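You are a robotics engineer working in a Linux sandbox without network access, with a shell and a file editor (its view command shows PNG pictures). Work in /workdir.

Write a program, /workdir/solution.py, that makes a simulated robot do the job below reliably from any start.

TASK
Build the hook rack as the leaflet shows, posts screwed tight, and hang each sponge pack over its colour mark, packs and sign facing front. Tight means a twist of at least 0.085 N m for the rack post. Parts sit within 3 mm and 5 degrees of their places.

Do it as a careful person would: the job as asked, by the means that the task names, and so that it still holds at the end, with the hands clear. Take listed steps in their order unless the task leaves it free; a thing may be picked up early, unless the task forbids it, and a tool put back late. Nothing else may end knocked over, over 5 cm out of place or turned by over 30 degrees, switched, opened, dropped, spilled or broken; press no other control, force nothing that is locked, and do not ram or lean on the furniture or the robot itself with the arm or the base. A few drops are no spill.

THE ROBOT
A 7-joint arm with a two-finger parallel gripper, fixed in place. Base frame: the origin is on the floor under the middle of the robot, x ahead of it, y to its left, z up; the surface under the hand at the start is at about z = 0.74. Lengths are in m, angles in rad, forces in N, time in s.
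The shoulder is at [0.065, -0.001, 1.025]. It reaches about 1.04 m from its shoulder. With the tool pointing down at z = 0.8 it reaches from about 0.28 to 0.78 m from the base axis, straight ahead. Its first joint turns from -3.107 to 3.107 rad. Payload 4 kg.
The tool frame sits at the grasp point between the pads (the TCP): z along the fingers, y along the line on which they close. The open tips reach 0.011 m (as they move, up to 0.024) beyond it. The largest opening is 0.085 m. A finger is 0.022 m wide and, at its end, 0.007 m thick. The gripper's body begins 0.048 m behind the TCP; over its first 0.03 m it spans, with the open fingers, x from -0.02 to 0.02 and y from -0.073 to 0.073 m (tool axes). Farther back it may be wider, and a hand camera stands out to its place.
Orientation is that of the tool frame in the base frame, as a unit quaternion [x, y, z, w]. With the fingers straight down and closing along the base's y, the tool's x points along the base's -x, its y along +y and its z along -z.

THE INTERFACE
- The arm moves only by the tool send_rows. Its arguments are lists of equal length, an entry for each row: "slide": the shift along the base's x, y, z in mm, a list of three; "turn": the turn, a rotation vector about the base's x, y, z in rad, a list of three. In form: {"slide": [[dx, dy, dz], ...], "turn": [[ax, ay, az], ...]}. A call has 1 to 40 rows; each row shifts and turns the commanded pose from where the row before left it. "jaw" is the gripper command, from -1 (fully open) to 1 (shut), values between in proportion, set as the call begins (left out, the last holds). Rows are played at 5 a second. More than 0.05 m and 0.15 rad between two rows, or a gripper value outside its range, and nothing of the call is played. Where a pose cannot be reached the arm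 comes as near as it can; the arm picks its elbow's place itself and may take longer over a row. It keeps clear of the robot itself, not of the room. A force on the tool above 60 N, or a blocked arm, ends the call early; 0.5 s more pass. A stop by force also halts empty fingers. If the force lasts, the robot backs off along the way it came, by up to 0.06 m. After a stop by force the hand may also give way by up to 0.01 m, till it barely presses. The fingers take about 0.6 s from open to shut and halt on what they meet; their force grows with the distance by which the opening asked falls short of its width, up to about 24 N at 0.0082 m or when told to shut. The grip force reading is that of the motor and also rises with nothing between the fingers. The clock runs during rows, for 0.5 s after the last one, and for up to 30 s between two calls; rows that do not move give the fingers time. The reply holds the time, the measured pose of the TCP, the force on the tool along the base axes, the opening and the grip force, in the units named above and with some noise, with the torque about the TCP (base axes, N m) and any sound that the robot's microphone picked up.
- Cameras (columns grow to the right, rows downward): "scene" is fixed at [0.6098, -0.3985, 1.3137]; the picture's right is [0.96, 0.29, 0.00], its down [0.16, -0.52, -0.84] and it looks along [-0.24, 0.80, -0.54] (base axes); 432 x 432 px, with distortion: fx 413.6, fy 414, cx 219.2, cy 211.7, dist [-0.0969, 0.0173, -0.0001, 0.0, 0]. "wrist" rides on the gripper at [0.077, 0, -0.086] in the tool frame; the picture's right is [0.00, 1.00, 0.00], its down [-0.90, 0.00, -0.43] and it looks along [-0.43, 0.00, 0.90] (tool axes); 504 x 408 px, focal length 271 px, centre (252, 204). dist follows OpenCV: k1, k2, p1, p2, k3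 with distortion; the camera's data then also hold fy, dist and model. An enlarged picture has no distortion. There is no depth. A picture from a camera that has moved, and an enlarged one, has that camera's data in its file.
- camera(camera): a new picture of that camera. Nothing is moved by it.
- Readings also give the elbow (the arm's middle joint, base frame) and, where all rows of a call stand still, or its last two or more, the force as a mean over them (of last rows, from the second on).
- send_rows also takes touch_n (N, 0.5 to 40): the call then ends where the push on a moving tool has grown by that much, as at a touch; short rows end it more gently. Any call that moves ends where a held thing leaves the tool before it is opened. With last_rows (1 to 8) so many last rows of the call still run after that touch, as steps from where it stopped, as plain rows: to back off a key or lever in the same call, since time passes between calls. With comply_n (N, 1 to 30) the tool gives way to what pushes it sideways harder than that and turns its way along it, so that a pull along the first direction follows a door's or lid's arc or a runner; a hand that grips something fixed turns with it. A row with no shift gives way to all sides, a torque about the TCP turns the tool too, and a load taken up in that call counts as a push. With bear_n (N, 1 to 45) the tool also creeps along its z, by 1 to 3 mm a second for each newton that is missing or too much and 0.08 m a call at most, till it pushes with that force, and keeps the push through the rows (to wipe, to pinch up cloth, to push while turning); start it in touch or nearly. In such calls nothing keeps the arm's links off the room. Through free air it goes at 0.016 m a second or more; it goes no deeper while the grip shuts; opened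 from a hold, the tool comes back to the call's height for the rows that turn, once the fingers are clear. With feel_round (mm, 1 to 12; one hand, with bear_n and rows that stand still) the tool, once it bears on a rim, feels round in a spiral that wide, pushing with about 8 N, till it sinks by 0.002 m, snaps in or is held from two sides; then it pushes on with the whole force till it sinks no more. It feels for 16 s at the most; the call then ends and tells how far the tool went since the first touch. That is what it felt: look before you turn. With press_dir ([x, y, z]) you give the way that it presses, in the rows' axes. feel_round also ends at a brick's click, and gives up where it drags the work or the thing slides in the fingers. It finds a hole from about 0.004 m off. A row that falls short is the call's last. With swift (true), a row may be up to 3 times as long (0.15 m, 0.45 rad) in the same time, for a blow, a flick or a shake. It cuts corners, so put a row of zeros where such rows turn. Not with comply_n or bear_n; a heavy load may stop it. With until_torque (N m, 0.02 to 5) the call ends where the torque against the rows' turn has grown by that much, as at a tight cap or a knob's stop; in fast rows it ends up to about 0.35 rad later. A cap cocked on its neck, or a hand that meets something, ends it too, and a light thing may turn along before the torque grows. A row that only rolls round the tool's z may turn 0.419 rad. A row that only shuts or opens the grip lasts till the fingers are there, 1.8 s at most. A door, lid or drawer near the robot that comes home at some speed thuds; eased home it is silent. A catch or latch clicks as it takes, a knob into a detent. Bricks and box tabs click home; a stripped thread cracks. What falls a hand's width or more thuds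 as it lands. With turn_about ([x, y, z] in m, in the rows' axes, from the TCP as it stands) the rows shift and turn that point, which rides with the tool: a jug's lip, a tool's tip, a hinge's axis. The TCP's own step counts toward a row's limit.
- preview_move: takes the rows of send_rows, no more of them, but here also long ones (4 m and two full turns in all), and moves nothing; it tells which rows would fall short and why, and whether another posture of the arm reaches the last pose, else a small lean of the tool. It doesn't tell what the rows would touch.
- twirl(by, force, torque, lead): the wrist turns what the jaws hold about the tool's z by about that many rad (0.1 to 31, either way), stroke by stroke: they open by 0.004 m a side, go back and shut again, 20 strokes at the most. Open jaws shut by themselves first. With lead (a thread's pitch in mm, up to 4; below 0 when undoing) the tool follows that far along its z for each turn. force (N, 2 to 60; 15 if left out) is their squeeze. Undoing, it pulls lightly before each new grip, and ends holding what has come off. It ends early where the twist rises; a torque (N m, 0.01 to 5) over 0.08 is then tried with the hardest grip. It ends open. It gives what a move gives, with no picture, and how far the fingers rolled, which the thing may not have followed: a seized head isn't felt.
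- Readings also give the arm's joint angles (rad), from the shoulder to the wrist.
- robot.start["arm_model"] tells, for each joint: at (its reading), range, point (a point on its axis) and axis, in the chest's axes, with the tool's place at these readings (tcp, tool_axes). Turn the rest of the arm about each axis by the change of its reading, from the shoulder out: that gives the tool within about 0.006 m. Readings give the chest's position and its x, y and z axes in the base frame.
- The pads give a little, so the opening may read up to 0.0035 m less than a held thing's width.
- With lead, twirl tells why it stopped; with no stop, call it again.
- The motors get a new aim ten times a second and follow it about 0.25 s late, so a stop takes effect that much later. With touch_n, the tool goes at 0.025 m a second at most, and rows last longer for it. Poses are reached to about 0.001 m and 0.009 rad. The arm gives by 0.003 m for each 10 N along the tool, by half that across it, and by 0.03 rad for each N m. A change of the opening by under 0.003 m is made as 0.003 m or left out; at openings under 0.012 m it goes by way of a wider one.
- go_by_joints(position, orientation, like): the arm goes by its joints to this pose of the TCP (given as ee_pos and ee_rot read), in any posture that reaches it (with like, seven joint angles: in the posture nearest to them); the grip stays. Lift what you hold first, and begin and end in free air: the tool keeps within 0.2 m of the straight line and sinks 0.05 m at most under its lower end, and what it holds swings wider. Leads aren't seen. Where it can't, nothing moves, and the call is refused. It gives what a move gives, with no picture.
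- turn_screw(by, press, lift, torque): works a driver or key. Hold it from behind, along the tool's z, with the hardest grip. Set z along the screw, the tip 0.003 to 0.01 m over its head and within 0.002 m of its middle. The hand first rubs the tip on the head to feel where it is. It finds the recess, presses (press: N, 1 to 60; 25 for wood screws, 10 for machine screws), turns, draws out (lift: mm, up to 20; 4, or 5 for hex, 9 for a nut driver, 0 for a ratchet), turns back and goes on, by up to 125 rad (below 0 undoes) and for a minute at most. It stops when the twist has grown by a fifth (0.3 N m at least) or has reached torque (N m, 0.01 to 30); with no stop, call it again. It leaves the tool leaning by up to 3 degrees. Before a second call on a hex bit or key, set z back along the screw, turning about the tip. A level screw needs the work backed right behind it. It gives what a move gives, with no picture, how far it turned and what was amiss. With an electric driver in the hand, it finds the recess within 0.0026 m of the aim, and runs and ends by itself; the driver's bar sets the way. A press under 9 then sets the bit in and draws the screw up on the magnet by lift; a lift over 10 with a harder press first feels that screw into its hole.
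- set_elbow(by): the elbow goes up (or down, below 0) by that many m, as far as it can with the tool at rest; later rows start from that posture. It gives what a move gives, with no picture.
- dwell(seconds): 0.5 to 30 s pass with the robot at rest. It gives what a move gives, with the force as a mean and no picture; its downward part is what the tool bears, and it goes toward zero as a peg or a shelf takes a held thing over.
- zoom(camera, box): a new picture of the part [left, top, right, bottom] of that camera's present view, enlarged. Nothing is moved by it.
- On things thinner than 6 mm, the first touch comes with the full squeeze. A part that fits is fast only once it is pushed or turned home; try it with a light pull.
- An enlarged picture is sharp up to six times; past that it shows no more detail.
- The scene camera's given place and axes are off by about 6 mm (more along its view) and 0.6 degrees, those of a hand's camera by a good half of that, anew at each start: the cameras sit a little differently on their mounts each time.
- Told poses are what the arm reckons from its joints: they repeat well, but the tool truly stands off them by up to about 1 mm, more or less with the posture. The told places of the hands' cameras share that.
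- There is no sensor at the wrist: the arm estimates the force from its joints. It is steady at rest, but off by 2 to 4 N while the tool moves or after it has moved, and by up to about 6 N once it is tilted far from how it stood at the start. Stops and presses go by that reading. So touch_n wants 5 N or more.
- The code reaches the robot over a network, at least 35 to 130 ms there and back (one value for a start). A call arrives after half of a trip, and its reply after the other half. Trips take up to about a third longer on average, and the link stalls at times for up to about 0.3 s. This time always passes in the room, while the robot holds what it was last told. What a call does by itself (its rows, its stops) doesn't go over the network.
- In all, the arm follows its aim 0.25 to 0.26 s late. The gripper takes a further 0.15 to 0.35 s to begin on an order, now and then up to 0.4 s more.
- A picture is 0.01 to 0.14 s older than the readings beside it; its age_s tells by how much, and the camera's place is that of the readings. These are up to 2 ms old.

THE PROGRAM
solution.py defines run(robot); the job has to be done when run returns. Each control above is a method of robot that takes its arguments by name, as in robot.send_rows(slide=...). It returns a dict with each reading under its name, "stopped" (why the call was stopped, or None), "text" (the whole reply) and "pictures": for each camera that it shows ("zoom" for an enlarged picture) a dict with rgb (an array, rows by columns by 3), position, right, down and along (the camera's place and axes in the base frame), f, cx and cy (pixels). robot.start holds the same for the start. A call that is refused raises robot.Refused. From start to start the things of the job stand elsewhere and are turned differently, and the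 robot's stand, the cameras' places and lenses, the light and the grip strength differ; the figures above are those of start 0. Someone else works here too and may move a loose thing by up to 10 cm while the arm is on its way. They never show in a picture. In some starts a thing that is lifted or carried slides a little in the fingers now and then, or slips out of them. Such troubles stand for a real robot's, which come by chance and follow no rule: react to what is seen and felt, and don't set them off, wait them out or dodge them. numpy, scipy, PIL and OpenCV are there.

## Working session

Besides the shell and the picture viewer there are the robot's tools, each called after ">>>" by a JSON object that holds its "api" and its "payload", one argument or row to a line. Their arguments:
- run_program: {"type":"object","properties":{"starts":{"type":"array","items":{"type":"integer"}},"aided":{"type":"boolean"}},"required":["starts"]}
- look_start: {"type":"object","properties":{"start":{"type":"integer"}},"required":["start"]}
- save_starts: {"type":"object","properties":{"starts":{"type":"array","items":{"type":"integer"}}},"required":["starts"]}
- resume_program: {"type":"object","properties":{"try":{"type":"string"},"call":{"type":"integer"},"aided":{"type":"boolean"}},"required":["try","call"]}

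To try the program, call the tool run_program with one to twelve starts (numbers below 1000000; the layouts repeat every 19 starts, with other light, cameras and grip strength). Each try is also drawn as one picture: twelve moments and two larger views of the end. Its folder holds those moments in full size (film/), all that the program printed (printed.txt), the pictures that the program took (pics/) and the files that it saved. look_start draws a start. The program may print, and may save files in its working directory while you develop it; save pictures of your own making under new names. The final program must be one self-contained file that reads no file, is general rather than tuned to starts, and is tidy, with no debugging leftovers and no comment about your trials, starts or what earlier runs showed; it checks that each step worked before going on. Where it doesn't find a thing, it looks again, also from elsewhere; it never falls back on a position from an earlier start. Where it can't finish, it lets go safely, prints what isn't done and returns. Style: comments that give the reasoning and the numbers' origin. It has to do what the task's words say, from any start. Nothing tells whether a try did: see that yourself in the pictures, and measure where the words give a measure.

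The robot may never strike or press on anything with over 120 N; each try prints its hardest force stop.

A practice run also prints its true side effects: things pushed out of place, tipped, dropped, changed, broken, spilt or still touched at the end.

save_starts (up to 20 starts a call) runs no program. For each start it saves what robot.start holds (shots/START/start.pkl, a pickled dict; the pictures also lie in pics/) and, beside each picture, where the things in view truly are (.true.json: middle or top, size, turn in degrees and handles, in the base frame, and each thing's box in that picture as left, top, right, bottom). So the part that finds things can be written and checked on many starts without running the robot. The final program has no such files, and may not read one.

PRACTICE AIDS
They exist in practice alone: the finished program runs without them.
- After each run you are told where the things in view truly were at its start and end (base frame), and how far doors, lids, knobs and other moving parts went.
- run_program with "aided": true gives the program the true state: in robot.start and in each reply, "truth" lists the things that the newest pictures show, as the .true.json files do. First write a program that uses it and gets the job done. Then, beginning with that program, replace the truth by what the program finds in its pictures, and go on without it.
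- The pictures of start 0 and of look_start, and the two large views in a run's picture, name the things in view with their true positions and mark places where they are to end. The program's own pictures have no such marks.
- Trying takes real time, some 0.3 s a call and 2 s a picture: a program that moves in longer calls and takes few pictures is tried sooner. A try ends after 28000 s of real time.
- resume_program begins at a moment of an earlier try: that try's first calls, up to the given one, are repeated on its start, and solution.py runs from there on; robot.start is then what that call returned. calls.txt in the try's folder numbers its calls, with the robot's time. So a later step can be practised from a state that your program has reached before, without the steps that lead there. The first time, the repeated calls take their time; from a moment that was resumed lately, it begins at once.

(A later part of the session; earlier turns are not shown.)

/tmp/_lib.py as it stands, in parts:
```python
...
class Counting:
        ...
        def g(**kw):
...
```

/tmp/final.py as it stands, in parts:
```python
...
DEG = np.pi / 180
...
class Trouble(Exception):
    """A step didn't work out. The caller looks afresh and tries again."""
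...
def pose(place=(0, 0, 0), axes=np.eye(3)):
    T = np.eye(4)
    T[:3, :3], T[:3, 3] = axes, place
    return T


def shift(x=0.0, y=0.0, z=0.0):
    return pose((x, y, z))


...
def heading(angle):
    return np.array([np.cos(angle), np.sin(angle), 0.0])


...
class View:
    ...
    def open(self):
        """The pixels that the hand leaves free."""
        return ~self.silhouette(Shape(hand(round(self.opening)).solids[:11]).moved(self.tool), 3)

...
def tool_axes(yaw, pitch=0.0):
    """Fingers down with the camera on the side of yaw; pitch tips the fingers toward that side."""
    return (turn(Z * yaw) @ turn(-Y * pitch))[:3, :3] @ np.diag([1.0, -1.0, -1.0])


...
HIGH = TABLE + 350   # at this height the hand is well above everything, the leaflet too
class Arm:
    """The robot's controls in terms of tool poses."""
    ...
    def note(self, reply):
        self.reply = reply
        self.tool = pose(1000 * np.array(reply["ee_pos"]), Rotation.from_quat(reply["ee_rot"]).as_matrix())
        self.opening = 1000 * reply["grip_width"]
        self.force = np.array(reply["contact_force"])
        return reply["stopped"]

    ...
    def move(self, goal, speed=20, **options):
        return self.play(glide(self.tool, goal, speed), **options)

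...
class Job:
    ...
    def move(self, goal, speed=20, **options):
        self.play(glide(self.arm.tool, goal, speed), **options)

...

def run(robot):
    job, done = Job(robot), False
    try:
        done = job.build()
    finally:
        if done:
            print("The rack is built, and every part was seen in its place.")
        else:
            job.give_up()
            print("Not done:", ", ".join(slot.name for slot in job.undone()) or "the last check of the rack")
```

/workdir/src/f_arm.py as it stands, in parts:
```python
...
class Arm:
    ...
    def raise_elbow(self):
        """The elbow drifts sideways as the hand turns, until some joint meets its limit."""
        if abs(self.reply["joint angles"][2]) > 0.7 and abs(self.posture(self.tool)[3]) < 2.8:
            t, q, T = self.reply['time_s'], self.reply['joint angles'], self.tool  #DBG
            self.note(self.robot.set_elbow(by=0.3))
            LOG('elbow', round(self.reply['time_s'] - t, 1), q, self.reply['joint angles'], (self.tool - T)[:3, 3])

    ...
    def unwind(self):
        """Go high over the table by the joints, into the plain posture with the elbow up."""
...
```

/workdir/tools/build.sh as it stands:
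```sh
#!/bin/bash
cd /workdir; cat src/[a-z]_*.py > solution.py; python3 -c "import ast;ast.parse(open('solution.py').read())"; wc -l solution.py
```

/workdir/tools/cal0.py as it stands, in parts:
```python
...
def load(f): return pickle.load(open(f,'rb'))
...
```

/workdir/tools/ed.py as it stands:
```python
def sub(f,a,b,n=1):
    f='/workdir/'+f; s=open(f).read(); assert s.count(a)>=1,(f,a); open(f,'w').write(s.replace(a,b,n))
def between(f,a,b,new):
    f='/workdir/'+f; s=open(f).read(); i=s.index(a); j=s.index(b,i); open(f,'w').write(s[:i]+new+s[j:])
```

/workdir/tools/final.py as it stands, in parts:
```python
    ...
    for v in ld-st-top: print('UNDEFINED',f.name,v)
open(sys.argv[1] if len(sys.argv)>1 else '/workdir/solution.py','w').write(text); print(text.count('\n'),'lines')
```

```bash
cd /workdir && cat src/f_arm.py; head -20 runs/039_start118/calls.txt | cut -c1-260; ls runs/039_start118 runs/039_start118/pics | head -30
```

```text
# ---------------------------------------------------------------- moving the arm

def tool_axes(yaw, pitch=0.0):
    """Fingers down with the camera on the side of yaw; pitch tips the fingers toward that side."""
    return (turn(Z * yaw) @ turn(-Y * pitch))[:3, :3] @ np.diag([1.0, -1.0, -1.0])


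def tool_yaw(T):
    """The tool's turn about the vertical, whatever its lean."""
    return np.arctan2(T[1, 0] + T[0, 1], T[0, 0] - T[1, 1])


def glide(a, b, speed, spin=None, roll=0.0, bow=np.zeros(3)):
    """One pose a row from a to b, easing in and out. speed is the peak in mm a row.

    spin is the turn about the vertical, for when it isn't to go the short way round. roll may add a
    whole turn about the fingers. bow is how far the way's middle lies off the straight line.
    """
    spin = wrap(tool_yaw(b) - tool_yaw(a)) if spin is None else spin
    lean = rotvec(inv(a) @ turn(-Z * spin) @ b)
    way = b[:3, 3] - a[:3, 3]
    # A row may turn 0.15 rad; the easing's peak is 1.5 times its mean.
    n = int(1.5 * max(np.linalg.norm(way + 2 * bow) / speed, (abs(spin) + abs(roll) + np.linalg.norm(lean)) / 0.14)) + 1
    shares = [t * t * (3 - 2 * t) for t in np.arange(1, n + 1) / n]
    return [pose(a[:3, 3] + s * way + 4 * s * (1 - s) * bow,
                 (turn(Z * spin * s) @ a @ turn(lean * s) @ turn(Z * roll * s))[:3, :3]) for s in shares]


LEAST_BACK = 30      # the hand starts and ends a grip at least this far back along its fingers
HIGH = TABLE + 350   # at this height the hand is well above everything, the leaflet too


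class Arm:
    """The robot's controls in terms of tool poses."""

    def __init__(self, robot):
        self.robot = robot
        self.note(robot.start)
        model = robot.start["arm_model"]
        joints = 1000 * (np.array(model["point"]) + robot.start["chest position"])
        self.shoulder = np.array([*joints[0, :2], joints[1, 2]])
        self.upper, self.fore, self.wrist = (np.linalg.norm(a - b) for a, b in (
            (joints[1], joints[3]), (joints[3], joints[5]), (joints[5], self.tool[:3, 3])))
        self.mount = np.eye(4)  # how the wrist camera truly sits, seen from where it is told to
        self.whole = View(robot.start["pictures"]["wrist"])
        self.size = np.array(self.whole.rgb.shape[1::-1])
        self.lens = inv(self.tool) @ self.whole.told

    def note(self, reply):
        self.reply = reply
        self.tool = pose(1000 * np.array(reply["ee_pos"]), Rotation.from_quat(reply["ee_rot"]).as_matrix())
        self.opening = 1000 * reply["grip_width"]
        self.force = np.array(reply["contact_force"])
        return reply["stopped"]

    def azimuth(self, T):
        return bearing(T[:3, 3] - self.wrist * T[:3, 2] - self.shoulder)

    def posture(self, T):
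        """The wrist's distance from the shoulder, and the last three joints' angles with the elbow on top."""
        x, z = T[:3, 0], T[:3, 2]
        span = T[:3, 3] - self.wrist * z - self.shoulder
        d = np.linalg.norm(span)
        out, aside = span / d, heading(bearing(span) + np.pi / 2)
        along = min((d * d + self.fore ** 2 - self.upper ** 2) / (2 * d * self.fore), 1)
        forearm = along * out - np.sqrt(max(1 - along ** 2, 0)) * cross(out, aside)
        hinge = unit(cross(forearm, z))
        return (d, np.arctan2(-z @ aside, z @ cross(aside, forearm)), angle_between(forearm, z),
                np.arctan2(x @ hinge, x @ cross(z, hinge)))

    def cramped(self, T):
        """By how much a pose is too near the robot to be easy; 50 mm nearer still it can't be reached."""
        wrist, tcp = T[:3, 3] - self.wrist * T[:3, 2] - self.shoulder, T[:2, 3] - self.shoulder[:2]
        return max(0, 370 - np.linalg.norm(wrist), 230 - np.linalg.norm(tcp))

    def strain(self, T):
        """0 for an easy pose, more near the joints' limits, infinite out of reach."""
        (d, twist, bend, roll), cramped = self.posture(T), self.cramped(T)
        # The wrist bends by 2.04 at most, and flips over if it is led past straight.
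        if not (cramped < 50 and d < self.upper + self.fore - 12 and 0.25 < bend < 1.9 and abs(twist) < 2.1):
            return np.inf
        # A straight elbow makes the joints whirl; the last joint stops at 3.05.
        return (max(cramped, d - 690) / 30 + max(0, 0.5 - bend) * 4 + max(0, bend - 1.6) * 3
                + max(0, abs(twist) - 1.3) * 2 + max(0, abs(roll) - 2.3) * 1.5)

    def can_follow(self, poses):
        """Whether all are within reach, without winding up the last joint. The elbow lends it a little."""
        rolls = np.unwrap([self.reply["joint angles"][6], *(self.posture(T)[3] for T in poses)])
        # It may set out from a pose that is a little past what is taken to be within reach.
        first = next((i for i, T in enumerate(poses[:8]) if self.strain(T) < np.inf), 0)
        return (abs(rolls[-1]) < 3.25 and np.abs(rolls).max() < 3.5
                and all(self.strain(T) < np.inf for T in poses[first:]))

    def raise_elbow(self):
        """The elbow drifts sideways as the hand turns, until some joint meets its limit."""
        if abs(self.reply["joint angles"][2]) > 0.7 and abs(self.posture(self.tool)[3]) < 2.8:
            t, q, T = self.reply['time_s'], self.reply['joint angles'], self.tool  #DBG
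            self.note(self.robot.set_elbow(by=0.3))
            LOG('elbow', round(self.reply['time_s'] - t, 1), q, self.reply['joint angles'], (self.tool - T)[:3, 3])

    @property
    def flipped(self):
        _, _, elbow, _, twist, bend, _ = self.reply["joint angles"]
        return abs(elbow) > 2.2 or abs(twist) > 2.4 or bend < 0

    def play(self, poses, rest=2, **options):
        """Go through the poses, one a row, then rest for some rows. Tells why it was stopped."""
        poses = [self.tool, *poses]
        poses += poses[-1:] * rest
        slides = [(b[:3, 3] - a[:3, 3]).tolist() for a, b in zip(poses, poses[1:])]
        turns = [rotvec(b @ inv(a)).tolist() for a, b in zip(poses, poses[1:])]
        for i in range(0, len(slides), 40):
            stopped = self.note(self.robot.send_rows(slide=slides[i:i + 40], turn=turns[i:i + 40], **options))
            if stopped:
                LOG('stopped', self.tool[:3, 3], self.force, self.opening, stopped[:90], self.reply.get('sound'))
                return stopped
        return None

    def move(self, goal, speed=20, **options):
        return self.play(glide(self.tool, goal, speed), **options)

    def jaws(self, opening):
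        self.play([], rest=1, jaw=float(np.clip(1 - opening / 42.5, -1, 1)))

    def view(self, picture):
        view = View(picture, self.mount, opening=self.opening)
        view.tool = view.told @ inv(self.lens)
        KEEP(view, picture)
        return view

    def zoom(self, low, high):
        return self.robot.zoom(camera="wrist", box=np.round([*low, *high]).astype(int).tolist())["pictures"]["zoom"]

    def picture(self):
        return self.view(self.robot.camera(camera="wrist")["pictures"]["wrist"])

    def close_up(self, points):
        """A picture enlarged to frame the points."""
        self.whole.told = self.tool @ self.lens
        self.whole.remount(self.mount)
        pixels = np.clip(self.whole.project(points)[0], 0, self.size)
        half = self.size / 2 * np.clip(((np.ptp(pixels, axis=0) + 24) / self.size).max(), 0.25, 1)
        middle = np.clip((pixels.min(0) + pixels.max(0)) / 2, half, self.size - half)
        return self.view(self.zoom(middle - half, middle + half))

    def mosaic(self):
        """The whole view twice as fine, put together from its enlarged quarters."""
        half = self.size / 2
        tiles = [[self.zoom(half * (i, j), half * (i + 1, j + 1)) for i in (0, 1)] for j in (0, 1)]
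        return self.view(dict(tiles[0][0], rgb=stitch(*(tile["rgb"] for row in tiles for tile in row))))

    def viewpoint(self, eye, yaw, pitch):
        """The tool pose that puts the camera at a place: further out if that is too near, leant if it is too far."""
        T = pose(axes=tool_axes(yaw, pitch * DEG))
        T, out = pose(eye - (T @ self.lens)[:3, 3]) @ T, pose(10 * heading(bearing(eye - self.shoulder)))
        while self.cramped(T):
            T = out @ T
        return self.within_reach(T, (T @ self.lens)[:3, 3])

    def within_reach(self, T, about):
        """The pose, leant in or out about a point as far as the arm needs to reach it with ease."""
        axis = np.cross(heading(bearing(about - self.shoulder)), Z)
        leans = sorted(range(-20, 45, 4), key=abs)
        return min((turn(axis * lean * DEG, about) @ T for lean in leans), key=lambda P: max(self.strain(P), 0.3))

    def drawn_back(self, T, by):
        """The pose drawn back along the fingers by that much, or as far as the arm's reach allows."""
        poses = [T @ shift(z=-back) for back in np.linspace(by, LEAST_BACK, 5)]
        return min(poses, key=lambda P: max(self.strain(P), 0.8))

    def unwind(self):
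        """Go high over the table by the joints, into the plain posture with the elbow up."""
        self.move(shift(z=max(0, HIGH - self.tool[2, 3])) @ self.tool, 40)
        azimuth = self.azimuth(self.tool)
        for radius in (430, 560):
            T = pose(self.shoulder + radius * heading(azimuth) + 65 * Z, tool_axes(azimuth, 15 * DEG))
            try:
                return self.note(self.robot.go_by_joints(position=(T[:3, 3] / 1000).tolist(),
                                                         orientation=Rotation.from_matrix(T[:3, :3]).as_quat().tolist(),
                                                         like=[float(azimuth), 0.0, 0.0, 1.8, 0.0, 1.0, 0.0]))
            except self.robot.Refused:  # further out the joints have more room
                self.move(pose(150 * heading(azimuth)) @ self.tool, 40)
                self.raise_elbow()
        raise Trouble("the arm can't find back to its plain posture")
1 1.5 s send_rows
2 3.7 s send_rows
3 5.0 s send_rows
4 6.0 s send_rows
5 7.1 s send_rows
6 7.9 s send_rows
7 8.7 s send_rows
8 9.7 s send_rows
9 10.8 s send_rows
10 11.6 s send_rows
11 12.4 s send_rows
12 13.4 s send_rows
13 14.5 s send_rows
14 15.3 s send_rows
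15 16.1 s send_rows
16 17.1 s send_rows
17 18.2 s send_rows
18 19.0 s send_rows
19 19.8 s send_rows
20 20.8 s send_rows
runs/039_start118:
calls.txt
film
film.png
pics
printed.txt
solution.py

runs/039_start118/pics:
000_scene.json
000_scene.png
000_wrist.json
000_wrist.png
```

>>> {"api": "save_starts", "payload": {
  "starts": [118]
}}

```text
shots/118: start.pkl, pics/000_scene.true.json, pics/000_wrist.true.json
```

```bash
cd /workdir && python3 - <<'E'
import pickle,glob,numpy as np
for f in sorted(glob.glob('shots/*/start.pkl'),key=lambda s:int(s.split('/')[1])):
    d=pickle.load(open(f,'rb')); print(f.split('/')[1],d['ee_pos'],np.round(d['ee_rot'],2),d['joint angles'])
E
```

```text
0 [0.147, 0.4359, 1.0242] [ 0.  1.  0. -0.] [1.346, 0.346, -0.033, 1.504, 0.01, 1.29, 1.759]
1 [0.3862, 0.2773, 1.0795] [-0.  1. -0. -0.] [0.543, 0.293, -0.223, 1.412, 0.065, 1.447, 2.379]
2 [0.1621, 0.4692, 1.0017] [0. 1. 0. 0.] [1.326, 0.443, -0.044, 1.431, 0.021, 1.267, 1.77]
3 [0.4561, 0.0541, 1.0658] [-0.  1.  0. -0.] [-0.62, 0.405, -1.105, 1.518, 0.363, 1.443, 2.644]
4 [0.4361, 0.146, 1.0145] [0. 1. 0. 0.] [-0.175, 0.346, -0.737, 1.641, 0.243, 1.248, 2.531]
5 [0.4675, 0.1993, 0.978] [0. 1. 0. 0.] [0.024, 0.487, -0.653, 1.557, 0.309, 1.204, 2.409]
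6 [0.4769, 0.2024, 0.9918] [0. 1. 0. 0.] [0.044, 0.489, -0.632, 1.497, 0.297, 1.251, 2.428]
7 [0.2912, 0.4431, 0.9914] [0. 1. 0. 0.] [1.098, 0.494, 0.019, 1.382, -0.01, 1.265, 2.063]
8 [0.452, 0.0848, 1.0873] [0. 1. 0. 0.] [-0.586, 0.449, -1.236, 1.457, 0.424, 1.531, 2.506]
9 [0.3666, 0.2774, 1.042] [0. 1. 0. 0.] [0.614, 0.271, -0.155, 1.559, 0.042, 1.316, 2.367]
10 [0.3402, 0.297, 1.0486] [0. 1. 0. 0.] [0.73, 0.251, -0.106, 1.56, 0.028, 1.332, 2.302]
11 [0.47, -0.0726, 1.0376] [0. 1. 0. 0.] [0.291, 0.297, 0.634, 1.583, -0.18, 1.319, -2.775]
12 [0.2176, 0.4273, 0.9774] [0. 1. 0. 0.] [1.18, 0.408, -0.051, 1.569, 0.021, 1.162, 1.908]
13 [0.4356, 0.3251, 1.0479] [-0.  1.  0.  0.] [0.714, 0.456, 0.005, 1.258, -0.002, 1.426, 2.433]
14 [0.4579, -0.0411, 1.0415] [0. 1. 0. 0.] [2.143, -0.878, 1.318, 1.634, 0.853, 1.723, 2.358]
15 [0.2527, 0.3843, 0.9828] [0. 1. 0. 0.] [1.119, 0.346, 0.023, 1.646, -0.009, 1.15, 2.047]
16 [0.4366, 0.3218, 1.0732] [0. 1. 0. 0.] [0.672, 0.447, -0.054, 1.194, 0.023, 1.499, 2.419]
17 [0.3576, 0.4131, 0.9776] [0. 1. 0. 0.] [1.033, 0.527, 0.145, 1.375, -0.077, 1.246, 2.258]
18 [0.3844, 0.3169, 1.0067] [0. 1. 0. 0.] [0.674, 0.384, -0.14, 1.511, 0.056, 1.25, 2.32]
118 [0.0946, 0.4497, 1.0297] [-0.  1.  0.  0.] [1.501, 0.354, 0.014, 1.475, -0.005, 1.309, 1.656]
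```

View /workdir/runs/039_start118/film.png

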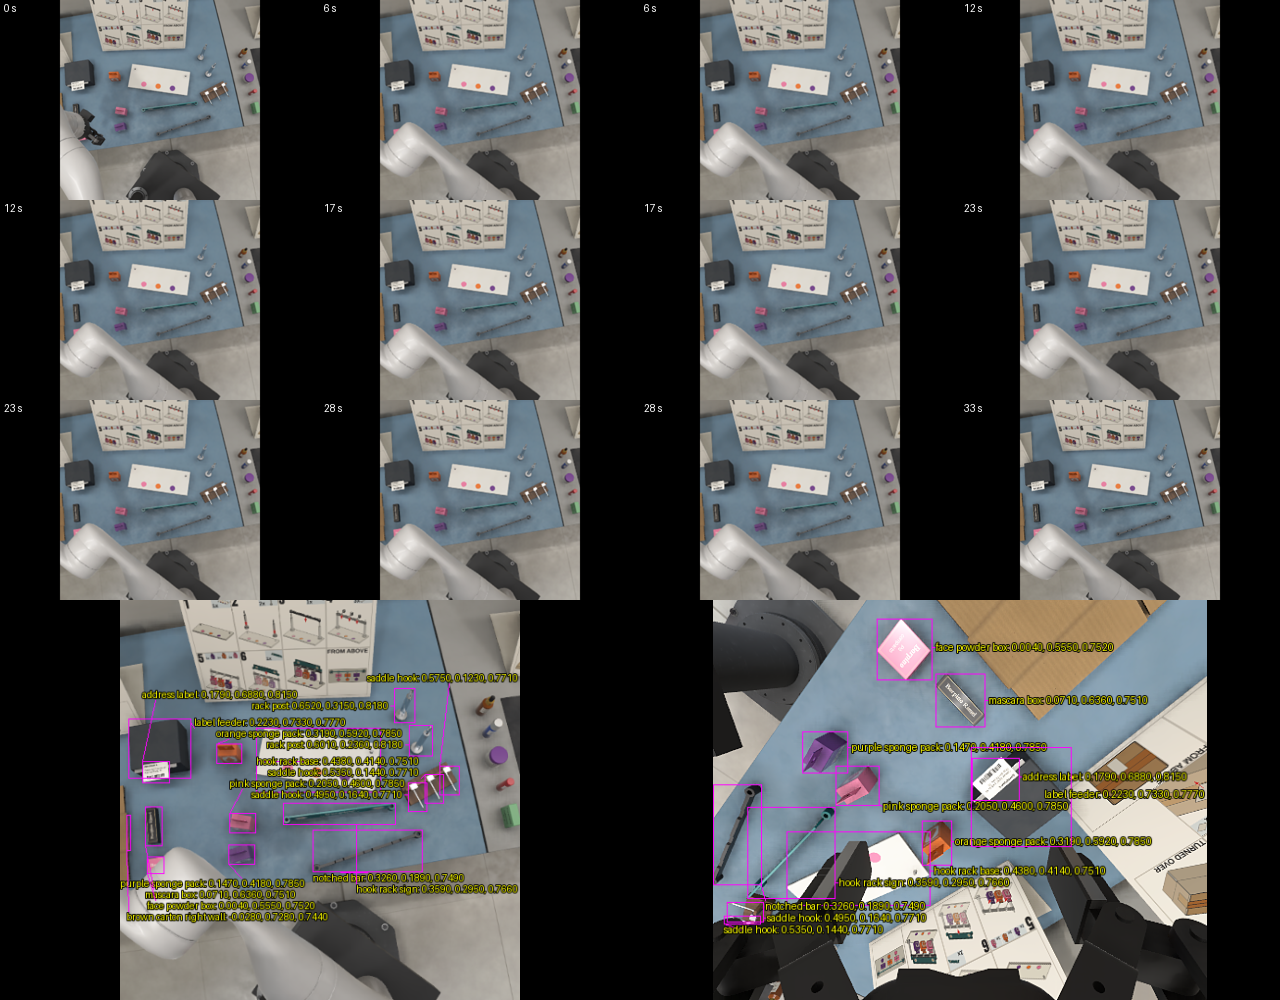

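```bash
cd /workdir && python3 tools/final.py /tmp/final.py >/dev/null; python3 - <<'E'
s=open('/tmp/final.py').read()
s=s[:s.index('def run(robot):')]+'''
def run(robot):
    a=Arm(robot)
    print(robot.start["arm_model"]["range"])
    a.move(shift(z=max(0, HIGH - a.tool[2, 3])) @ a.tool, 40)
    az=a.azimuth(a.tool); print(az,a.reply["joint angles"],a.tool[:3,3])
    for radius,d in ((430,0),(560,0),(430,-0.1),(430,-0.2),(430,-0.4)):
        azimuth=az+d
        T = pose(a.shoulder + radius * heading(azimuth) + 65 * Z, tool_axes(azimuth, 15 * DEG))
        try:
            a.note(robot.go_by_joints(position=(T[:3, 3] / 1000).tolist(), orientation=Rotation.from_matrix(T[:3, :3]).as_quat().tolist(), like=[float(azimuth), 0.0, 0.0, 1.8, 0.0, 1.0, 0.0]))
            print(radius,d,'ok',a.reply["joint angles"]); break
        except robot.Refused as e: print(radius,d,e)
    raise SystemError('probe only')
'''
open('/workdir/solution.py','w').write(s)
E
```

```text
(no output)
```

>>> {"api": "run_program", "payload": {
  "starts": [118],
  "aided": true
}}

```text
start 118: the program crashed; ended at 7 s after 4 calls; force stops 0; side effects: none; picture: runs/041_start118/film.png
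truly, at the start (base frame, m): hook rack base middle [0.438, 0.414, 0.751], turned -62.0 degrees; notched bar middle [0.326, 0.189, 0.749], turned 144.0 degrees; saddle hook middle [0.495, 0.164, 0.771], turned -27.0 degrees; saddle hook middle [0.535, 0.144, 0.771], turned -27.0 degrees; saddle hook middle [0.575, 0.123, 0.771], turned -27.0 degrees; pink sponge pack middle [0.205, 0.46, 0.785], turned -62.0 degrees; orange sponge pack middle [0.319, 0.592, 0.785], turned -52.0 degrees; purple sponge pack middle [0.147, 0.418, 0.785], turned -38.0 degrees; hook rack sign middle [0.359, 0.295, 0.766], turned -47.0 degrees; rack post middle [0.652, 0.315, 0.818], turned 141.0 degrees; rack post middle [0.601, 0.236, 0.818], turned 148.0 degrees; face powder box middle [0.004, 0.555, 0.752], turned -45.0 degrees; address label middle [0.179, 0.688, 0.815], turned -45.0 degrees; mascara box middle [0.071, 0.636, 0.751], turned -45.0 degrees; label feeder middle [0.223, 0.733, 0.777], turned -45.0 degrees; brown carton right bottom flap middle [-0.083, 0.674, 0.744], turned to -0.0 degrees (shut 90.0, open 0.0)
truly, at the end (base frame, m): hook rack base middle [0.438, 0.414, 0.751], turned -62.0 degrees; notched bar middle [0.326, 0.189, 0.749], turned 144.0 degrees; saddle hook middle [0.495, 0.164, 0.771], turned -27.0 degrees; saddle hook middle [0.535, 0.144, 0.771], turned -27.0 degrees; saddle hook middle [0.575, 0.123, 0.771], turned -27.0 degrees; pink sponge pack middle [0.205, 0.46, 0.785], turned -62.0 degrees; orange sponge pack middle [0.319, 0.592, 0.785], turned -52.0 degrees; purple sponge pack middle [0.147, 0.418, 0.785], turned -38.0 degrees; hook rack sign middle [0.359, 0.295, 0.766], turned -47.0 degrees; rack post middle [0.652, 0.315, 0.818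], turned 141.0 degrees; rack post middle [0.601, 0.236, 0.818], turned 148.0 degrees; address label middle [0.179, 0.688, 0.815], turned -45.0 degrees; face powder box middle [0.004, 0.555, 0.752], turned -45.0 degrees; mascara box middle [0.071, 0.636, 0.751], turned -45.0 degrees
truly, parts that move: brown carton right bottom flap turns from 90 (shut) to 0 (open) degrees: -0 at the start, -0 to -0 on the way, -0 at the end
[[-3.05433, 3.05433], [-2.19911, 2.19911], [-3.05433, 3.05433], [0.03491, 2.53073], [-3.05433, 3.05433], [-2.04204, 2.04204], [-3.05433, 3.05433]]
1.4944247130546933 [1.492, 0.33, 0.0, 1.316, 0.0, 1.492, 1.651] [  94.3  449.5 1089.9]
430 0 it found no way there; nothing moved
560 0 it found no way there; nothing moved
430 -0.1 ok [1.456, 0.093, 0.07, 1.653, -0.007, 1.131, 0.014]
Traceback (most recent call last):
  File "solution.py", line 2334, in run
    raise SystemError('probe only')
SystemError: probe only
```

```bash
cd /workdir && python3 - <<'E'
exec(open('/workdir/tools/ed.py').read())
s=open('src/f_arm.py').read()
s=s[:s.index('    def unwind(self):')]+'''    def unwind(self):
        """Go high over the table by the joints, into the plain posture with the elbow up.

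        The robot doesn't find a way to every pose, so it is offered several.
        """
        self.move(shift(z=max(0, HIGH - self.tool[2, 3])) @ self.tool, 40)
        start = self.azimuth(self.tool)
        for radius in (430, 560):
            for azimuth in start - np.copysign(1, start) * np.array([0, 0.15, 0.4, -0.15, 0.7]):
                T = pose(self.shoulder + radius * heading(azimuth) + 65 * Z, tool_axes(azimuth, 15 * DEG))
                with suppress(self.robot.Refused):
                    return self.note(self.robot.go_by_joints(
                        position=(T[:3, 3] / 1000).tolist(), like=[float(azimuth), 0.0, 0.0, 1.8, 0.0, 1.0, 0.0],
                        orientation=Rotation.from_matrix(T[:3, :3]).as_quat().tolist()))
            # Further out the joints have more room.
            self.move(pose((*(self.shoulder + 560 * heading(start))[:2], self.tool[2, 3]), self.tool[:3, :3]), 40)
            self.raise_elbow()
        if self.flipped:
            raise Trouble("the arm can't find back to its plain posture")
'''
open('src/f_arm.py','w').write(s)
E
bash tools/build.sh; cat runs/039_start115/printed.txt; awk '{print $1,$2,$4}' runs/039_start115/calls.txt | awk 'BEGIN{p=""} {if($3!=p && ($3=="twirl"||$3=="go_by_joints"||$3=="set_elbow")) printf "%s@%s:%s ",$1,$2,$3; p=$3}'
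```

```text
2468 solution.py
Setback: there is no clear way for the hand
Setback: there is no clear way for the hand
The rack is built, and every part was seen in its place.
2@9.2:go_by_joints 21@42.9:set_elbow 31@58.5:set_elbow 61@84.1:set_elbow 87@198.2:twirl 125@361.7:set_elbow 132@382.4:set_elbow 153@473.5:twirl 335@853.3:set_elbow 
```

>>> {"api": "save_starts", "payload": {
  "starts": [200,201,202,203,204,205,206,207,208,209,210,211,212,213,214,215,216,217,218,219]
}}

```text
shots/200: start.pkl, pics/000_scene.true.json, pics/000_wrist.true.json
shots/201: start.pkl, pics/000_scene.true.json, pics/000_wrist.true.json
shots/202: start.pkl, pics/000_scene.true.json, pics/000_wrist.true.json
shots/203: start.pkl, pics/000_scene.true.json, pics/000_wrist.true.json
shots/204: start.pkl, pics/000_scene.true.json, pics/000_wrist.true.json
shots/205: start.pkl, pics/000_scene.true.json, pics/000_wrist.true.json
shots/206: start.pkl, pics/000_scene.true.json, pics/000_wrist.true.json
shots/207: start.pkl, pics/000_scene.true.json, pics/000_wrist.true.json
shots/208: start.pkl, pics/000_scene.true.json, pics/000_wrist.true.json
shots/209: start.pkl, pics/000_scene.true.json, pics/000_wrist.true.json
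shots/210: start.pkl, pics/000_scene.true.json, pics/000_wrist.true.json
shots/211: start.pkl, pics/000_scene.true.json, pics/000_wrist.true.json
shots/212: start.pkl, pics/000_scene.true.json, pics/000_wrist.true.json
shots/213: start.pkl, pics/000_scene.true.json, pics/000_wrist.true.json
shots/214: start.pkl, pics/000_scene.true.json, pics/000_wrist.true.json
shots/215: start.pkl, pics/000_scene.true.json, pics/000_wrist.true.json
shots/216: start.pkl, pics/000_scene.true.json, pics/000_wrist.true.json
shots/217: start.pkl, pics/000_scene.true.json, pics/000_wrist.true.json
shots/218: start.pkl, pics/000_scene.true.json, pics/000_wrist.true.json
shots/219: start.pkl, pics/000_scene.true.json, pics/000_wrist.true.json
```

>>> {"api": "save_starts", "payload": {
  "starts": [220,221,222,223,224,225,226,227,228,229,230,231,232,233,234,235,236,237,238,239]
}}

```text
shots/220: start.pkl, pics/000_scene.true.json, pics/000_wrist.true.json
shots/221: start.pkl, pics/000_scene.true.json, pics/000_wrist.true.json
shots/222: start.pkl, pics/000_scene.true.json, pics/000_wrist.true.json
shots/223: start.pkl, pics/000_scene.true.json, pics/000_wrist.true.json
shots/224: start.pkl, pics/000_scene.true.json, pics/000_wrist.true.json
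shots/225: start.pkl, pics/000_scene.true.json, pics/000_wrist.true.json
shots/226: start.pkl, pics/000_scene.true.json, pics/000_wrist.true.json
shots/227: start.pkl, pics/000_scene.true.json, pics/000_wrist.true.json
shots/228: start.pkl, pics/000_scene.true.json, pics/000_wrist.true.json
shots/229: start.pkl, pics/000_scene.true.json, pics/000_wrist.true.json
shots/230: start.pkl, pics/000_scene.true.json, pics/000_wrist.true.json
shots/231: start.pkl, pics/000_scene.true.json, pics/000_wrist.true.json
shots/232: start.pkl, pics/000_scene.true.json, pics/000_wrist.true.json
shots/233: start.pkl, pics/000_scene.true.json, pics/000_wrist.true.json
shots/234: start.pkl, pics/000_scene.true.json, pics/000_wrist.true.json
shots/235: start.pkl, pics/000_scene.true.json, pics/000_wrist.true.json
shots/236: start.pkl, pics/000_scene.true.json, pics/000_wrist.true.json
shots/237: start.pkl, pics/000_scene.true.json, pics/000_wrist.true.json
shots/238: start.pkl, pics/000_scene.true.json, pics/000_wrist.true.json
shots/239: start.pkl, pics/000_scene.true.json, pics/000_wrist.true.json
```

>>> {"api": "save_starts", "payload": {
  "starts": [240,241,242,243,244,245,246,247,248,249,250,251,252,253,254,255,256,257,258,259]
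}}

```text
shots/240: start.pkl, pics/000_scene.true.json, pics/000_wrist.true.json
shots/241: start.pkl, pics/000_scene.true.json, pics/000_wrist.true.json
shots/242: start.pkl, pics/000_scene.true.json, pics/000_wrist.true.json
shots/243: start.pkl, pics/000_scene.true.json, pics/000_wrist.true.json
shots/244: start.pkl, pics/000_scene.true.json, pics/000_wrist.true.json
shots/245: start.pkl, pics/000_scene.true.json, pics/000_wrist.true.json
shots/246: start.pkl, pics/000_scene.true.json, pics/000_wrist.true.json
shots/247: start.pkl, pics/000_scene.true.json, pics/000_wrist.true.json
shots/248: start.pkl, pics/000_scene.true.json, pics/000_wrist.true.json
shots/249: start.pkl, pics/000_scene.true.json, pics/000_wrist.true.json
shots/250: start.pkl, pics/000_scene.true.json, pics/000_wrist.true.json
shots/251: start.pkl, pics/000_scene.true.json, pics/000_wrist.true.json
shots/252: start.pkl, pics/000_scene.true.json, pics/000_wrist.true.json
shots/253: start.pkl, pics/000_scene.true.json, pics/000_wrist.true.json
shots/254: start.pkl, pics/000_scene.true.json, pics/000_wrist.true.json
shots/255: start.pkl, pics/000_scene.true.json, pics/000_wrist.true.json
shots/256: start.pkl, pics/000_scene.true.json, pics/000_wrist.true.json
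shots/257: start.pkl, pics/000_scene.true.json, pics/000_wrist.true.json
shots/258: start.pkl, pics/000_scene.true.json, pics/000_wrist.true.json
shots/259: start.pkl, pics/000_scene.true.json, pics/000_wrist.true.json
```

```bash
cd /workdir && cat > tools/starts.py <<'E'
import pickle,glob,json,numpy as np,cv2,sys
rows=[];ims=[]
for f in sorted(glob.glob('/workdir/shots/*/start.pkl'),key=lambda s:int(s.split('/')[3])):
    n=int(f.split('/')[3]); d=pickle.load(open(f,'rb'))
    T=json.load(open(f.replace('start.pkl','pics/000_scene.true.json'))); T=T['things'] if isinstance(T,dict) else T
    b=[t for t in T if t['name']=='hook rack base']
    az=lambda p:np.degrees(np.arctan2(p[1],p[0]-.065))
    rgb=d['pictures']['wrist']['rgb']; g=rgb.astype(float); noise=np.median(np.abs(g-cv2.medianBlur(rgb,3)).mean(2)[:250])
    q=d['joint angles']; top=np.quantile(g.reshape(-1,3),0.98,axis=0)
    rows.append((n,n%19,az(d['ee_pos']),az(b[0]['centre']) if b else np.nan,np.hypot(b[0]['centre'][0]-.065,b[0]['centre'][1]) if b else np.nan,q[0],q[2],q[6],*top,noise,d['pictures']['wrist']['f'])); ims.append(rgb)
R=np.array(rows); names='n L az baz br q0 q2 q6 r g b noise f'.split()
for i,k in enumerate(names[2:],2):
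    o=np.argsort(np.nan_to_num(R[:,i],nan=np.nanmedian(R[:,i]))); print(k,*[f"{int(R[j,0])}:{R[j,i]:.3g}" for j in o[:4]],'...',*[f"{int(R[j,0])}:{R[j,i]:.3g}" for j in o[-4:]])
for k,v in (('daz',R[:,3]-R[:,2]),('b/r',R[:,10]/R[:,8])):
    o=np.argsort(np.nan_to_num(v,nan=np.nanmedian(v))); print(k,*[f"{int(R[j,0])}:{v[j]:.3g}" for j in o[:4]],'...',*[f"{int(R[j,0])}:{v[j]:.3g}" for j in o[-4:]])
for L in range(19): print(L,[(int(r[0]),round(r[4],2)) for r in rows if r[1]==L],end='; ')
E
python3 tools/starts.py 2>&1 | sed 's/np.float64//g'
```

```text
az 257:-23.9 243:-16.6 11:-10.2 246:-10.1 ... 247:81.5 118:86.2 251:87.1 236:90.6
baz 6:32.7 215:32.7 234:32.7 253:32.7 ... 233:49.2 214:49.2 5:49.2 252:49.2
br 9:0.504 218:0.504 237:0.504 256:0.504 ... 242:0.675 223:0.675 14:0.675 204:0.675
q0 231:-0.817 3:-0.62 250:-0.593 8:-0.586 ... 210:2.09 253:2.1 14:2.14 241:2.2
q2 231:-1.67 259:-1.25 8:-1.24 215:-1.16 ... 253:1.39 210:1.4 241:1.44 223:1.49
q6 204:-2.83 212:-2.83 11:-2.77 243:-2.58 ... 215:2.59 258:2.62 250:2.64 3:2.64
r 14:196 245:198 237:203 218:205 ... 254:255 257:255 258:255 259:255
g 14:184 245:191 213:198 237:199 ... 251:255 247:255 254:255 258:255
b 14:172 213:178 245:184 250:186 ... 10:255 247:255 251:255 258:255
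noise 2:0.333 4:0.333 9:0.333 8:0.333 ... 10:1 7:1 254:1 252:1
f 0:271 1:271 2:271 3:271 ... 256:271 257:271 258:271 259:271
daz 236:-42.4 251:-39.1 247:-39 2:-38.7 ... 246:52.8 243:54.2 11:56.6 257:57.1
b/r 243:0.784 232:0.82 213:0.844 249:0.844 ... 231:1.01 15:1.01 210:1.02 238:1.03
0 [(0, (0.53)), (209, (0.53)), (228, (0.53)), (247, (0.53))]; 1 [(1, (0.57)), (210, (0.57)), (229, (0.57)), (248, (0.57))]; 2 [(2, (0.62)), (211, (0.62)), (230, (0.62)), (249, (0.62))]; 3 [(3, (0.53)), (212, (0.53)), (231, (0.53)), (250, (0.53))]; 4 [(4, (0.56)), (118, (0.56)), (213, (0.56)), (232, (0.56)), (251, (0.56))]; 5 [(5, (0.61)), (214, (0.61)), (233, (0.61)), (252, (0.61))]; 6 [(6, (0.54)), (215, (0.54)), (234, (0.54)), (253, (0.54))]; 7 [(7, (0.6)), (216, (0.6)), (235, (0.6)), (254, (0.6))]; 8 [(8, (0.6)), (217, (0.6)), (236, (0.6)), (255, (0.6))]; 9 [(9, (0.5)), (218, (0.5)), (237, (0.5)), (256, (0.5))]; 10 [(10, (0.55)), (200, (0.55)), (219, (0.55)), (238, (0.55)), (257, (0.55))]; 11 [(11, (0.61)), (201, (0.61)), (220, (0.61)), (239, (0.61)), (258, (0.61))]; 12 [(12, (0.57)), (202, (0.57)), (221, (0.57)), (240, (0.57)), (259, (0.57))]; 13 [(13, (0.57)), (203, (0.57)), (222, (0.57)), (241, (0.57))]; 14 [(14, (0.67)), (204, (0.67)), (223, (0.67)), (242, (0.67))]; 15 [(15, (0.57)), (205, (0.57)), (224, (0.57)), (243, (0.57))]; 16 [(16, (0.65)), (206, (0.65)), (225, (0.65)), (244, (0.65))]; 17 [(17, (0.58)), (207, (0.58)), (226, (0.58)), (245, (0.58))]; 18 [(18, (0.6)), (208, (0.6)), (227, (0.6)), (246, (0.6))]; 
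```

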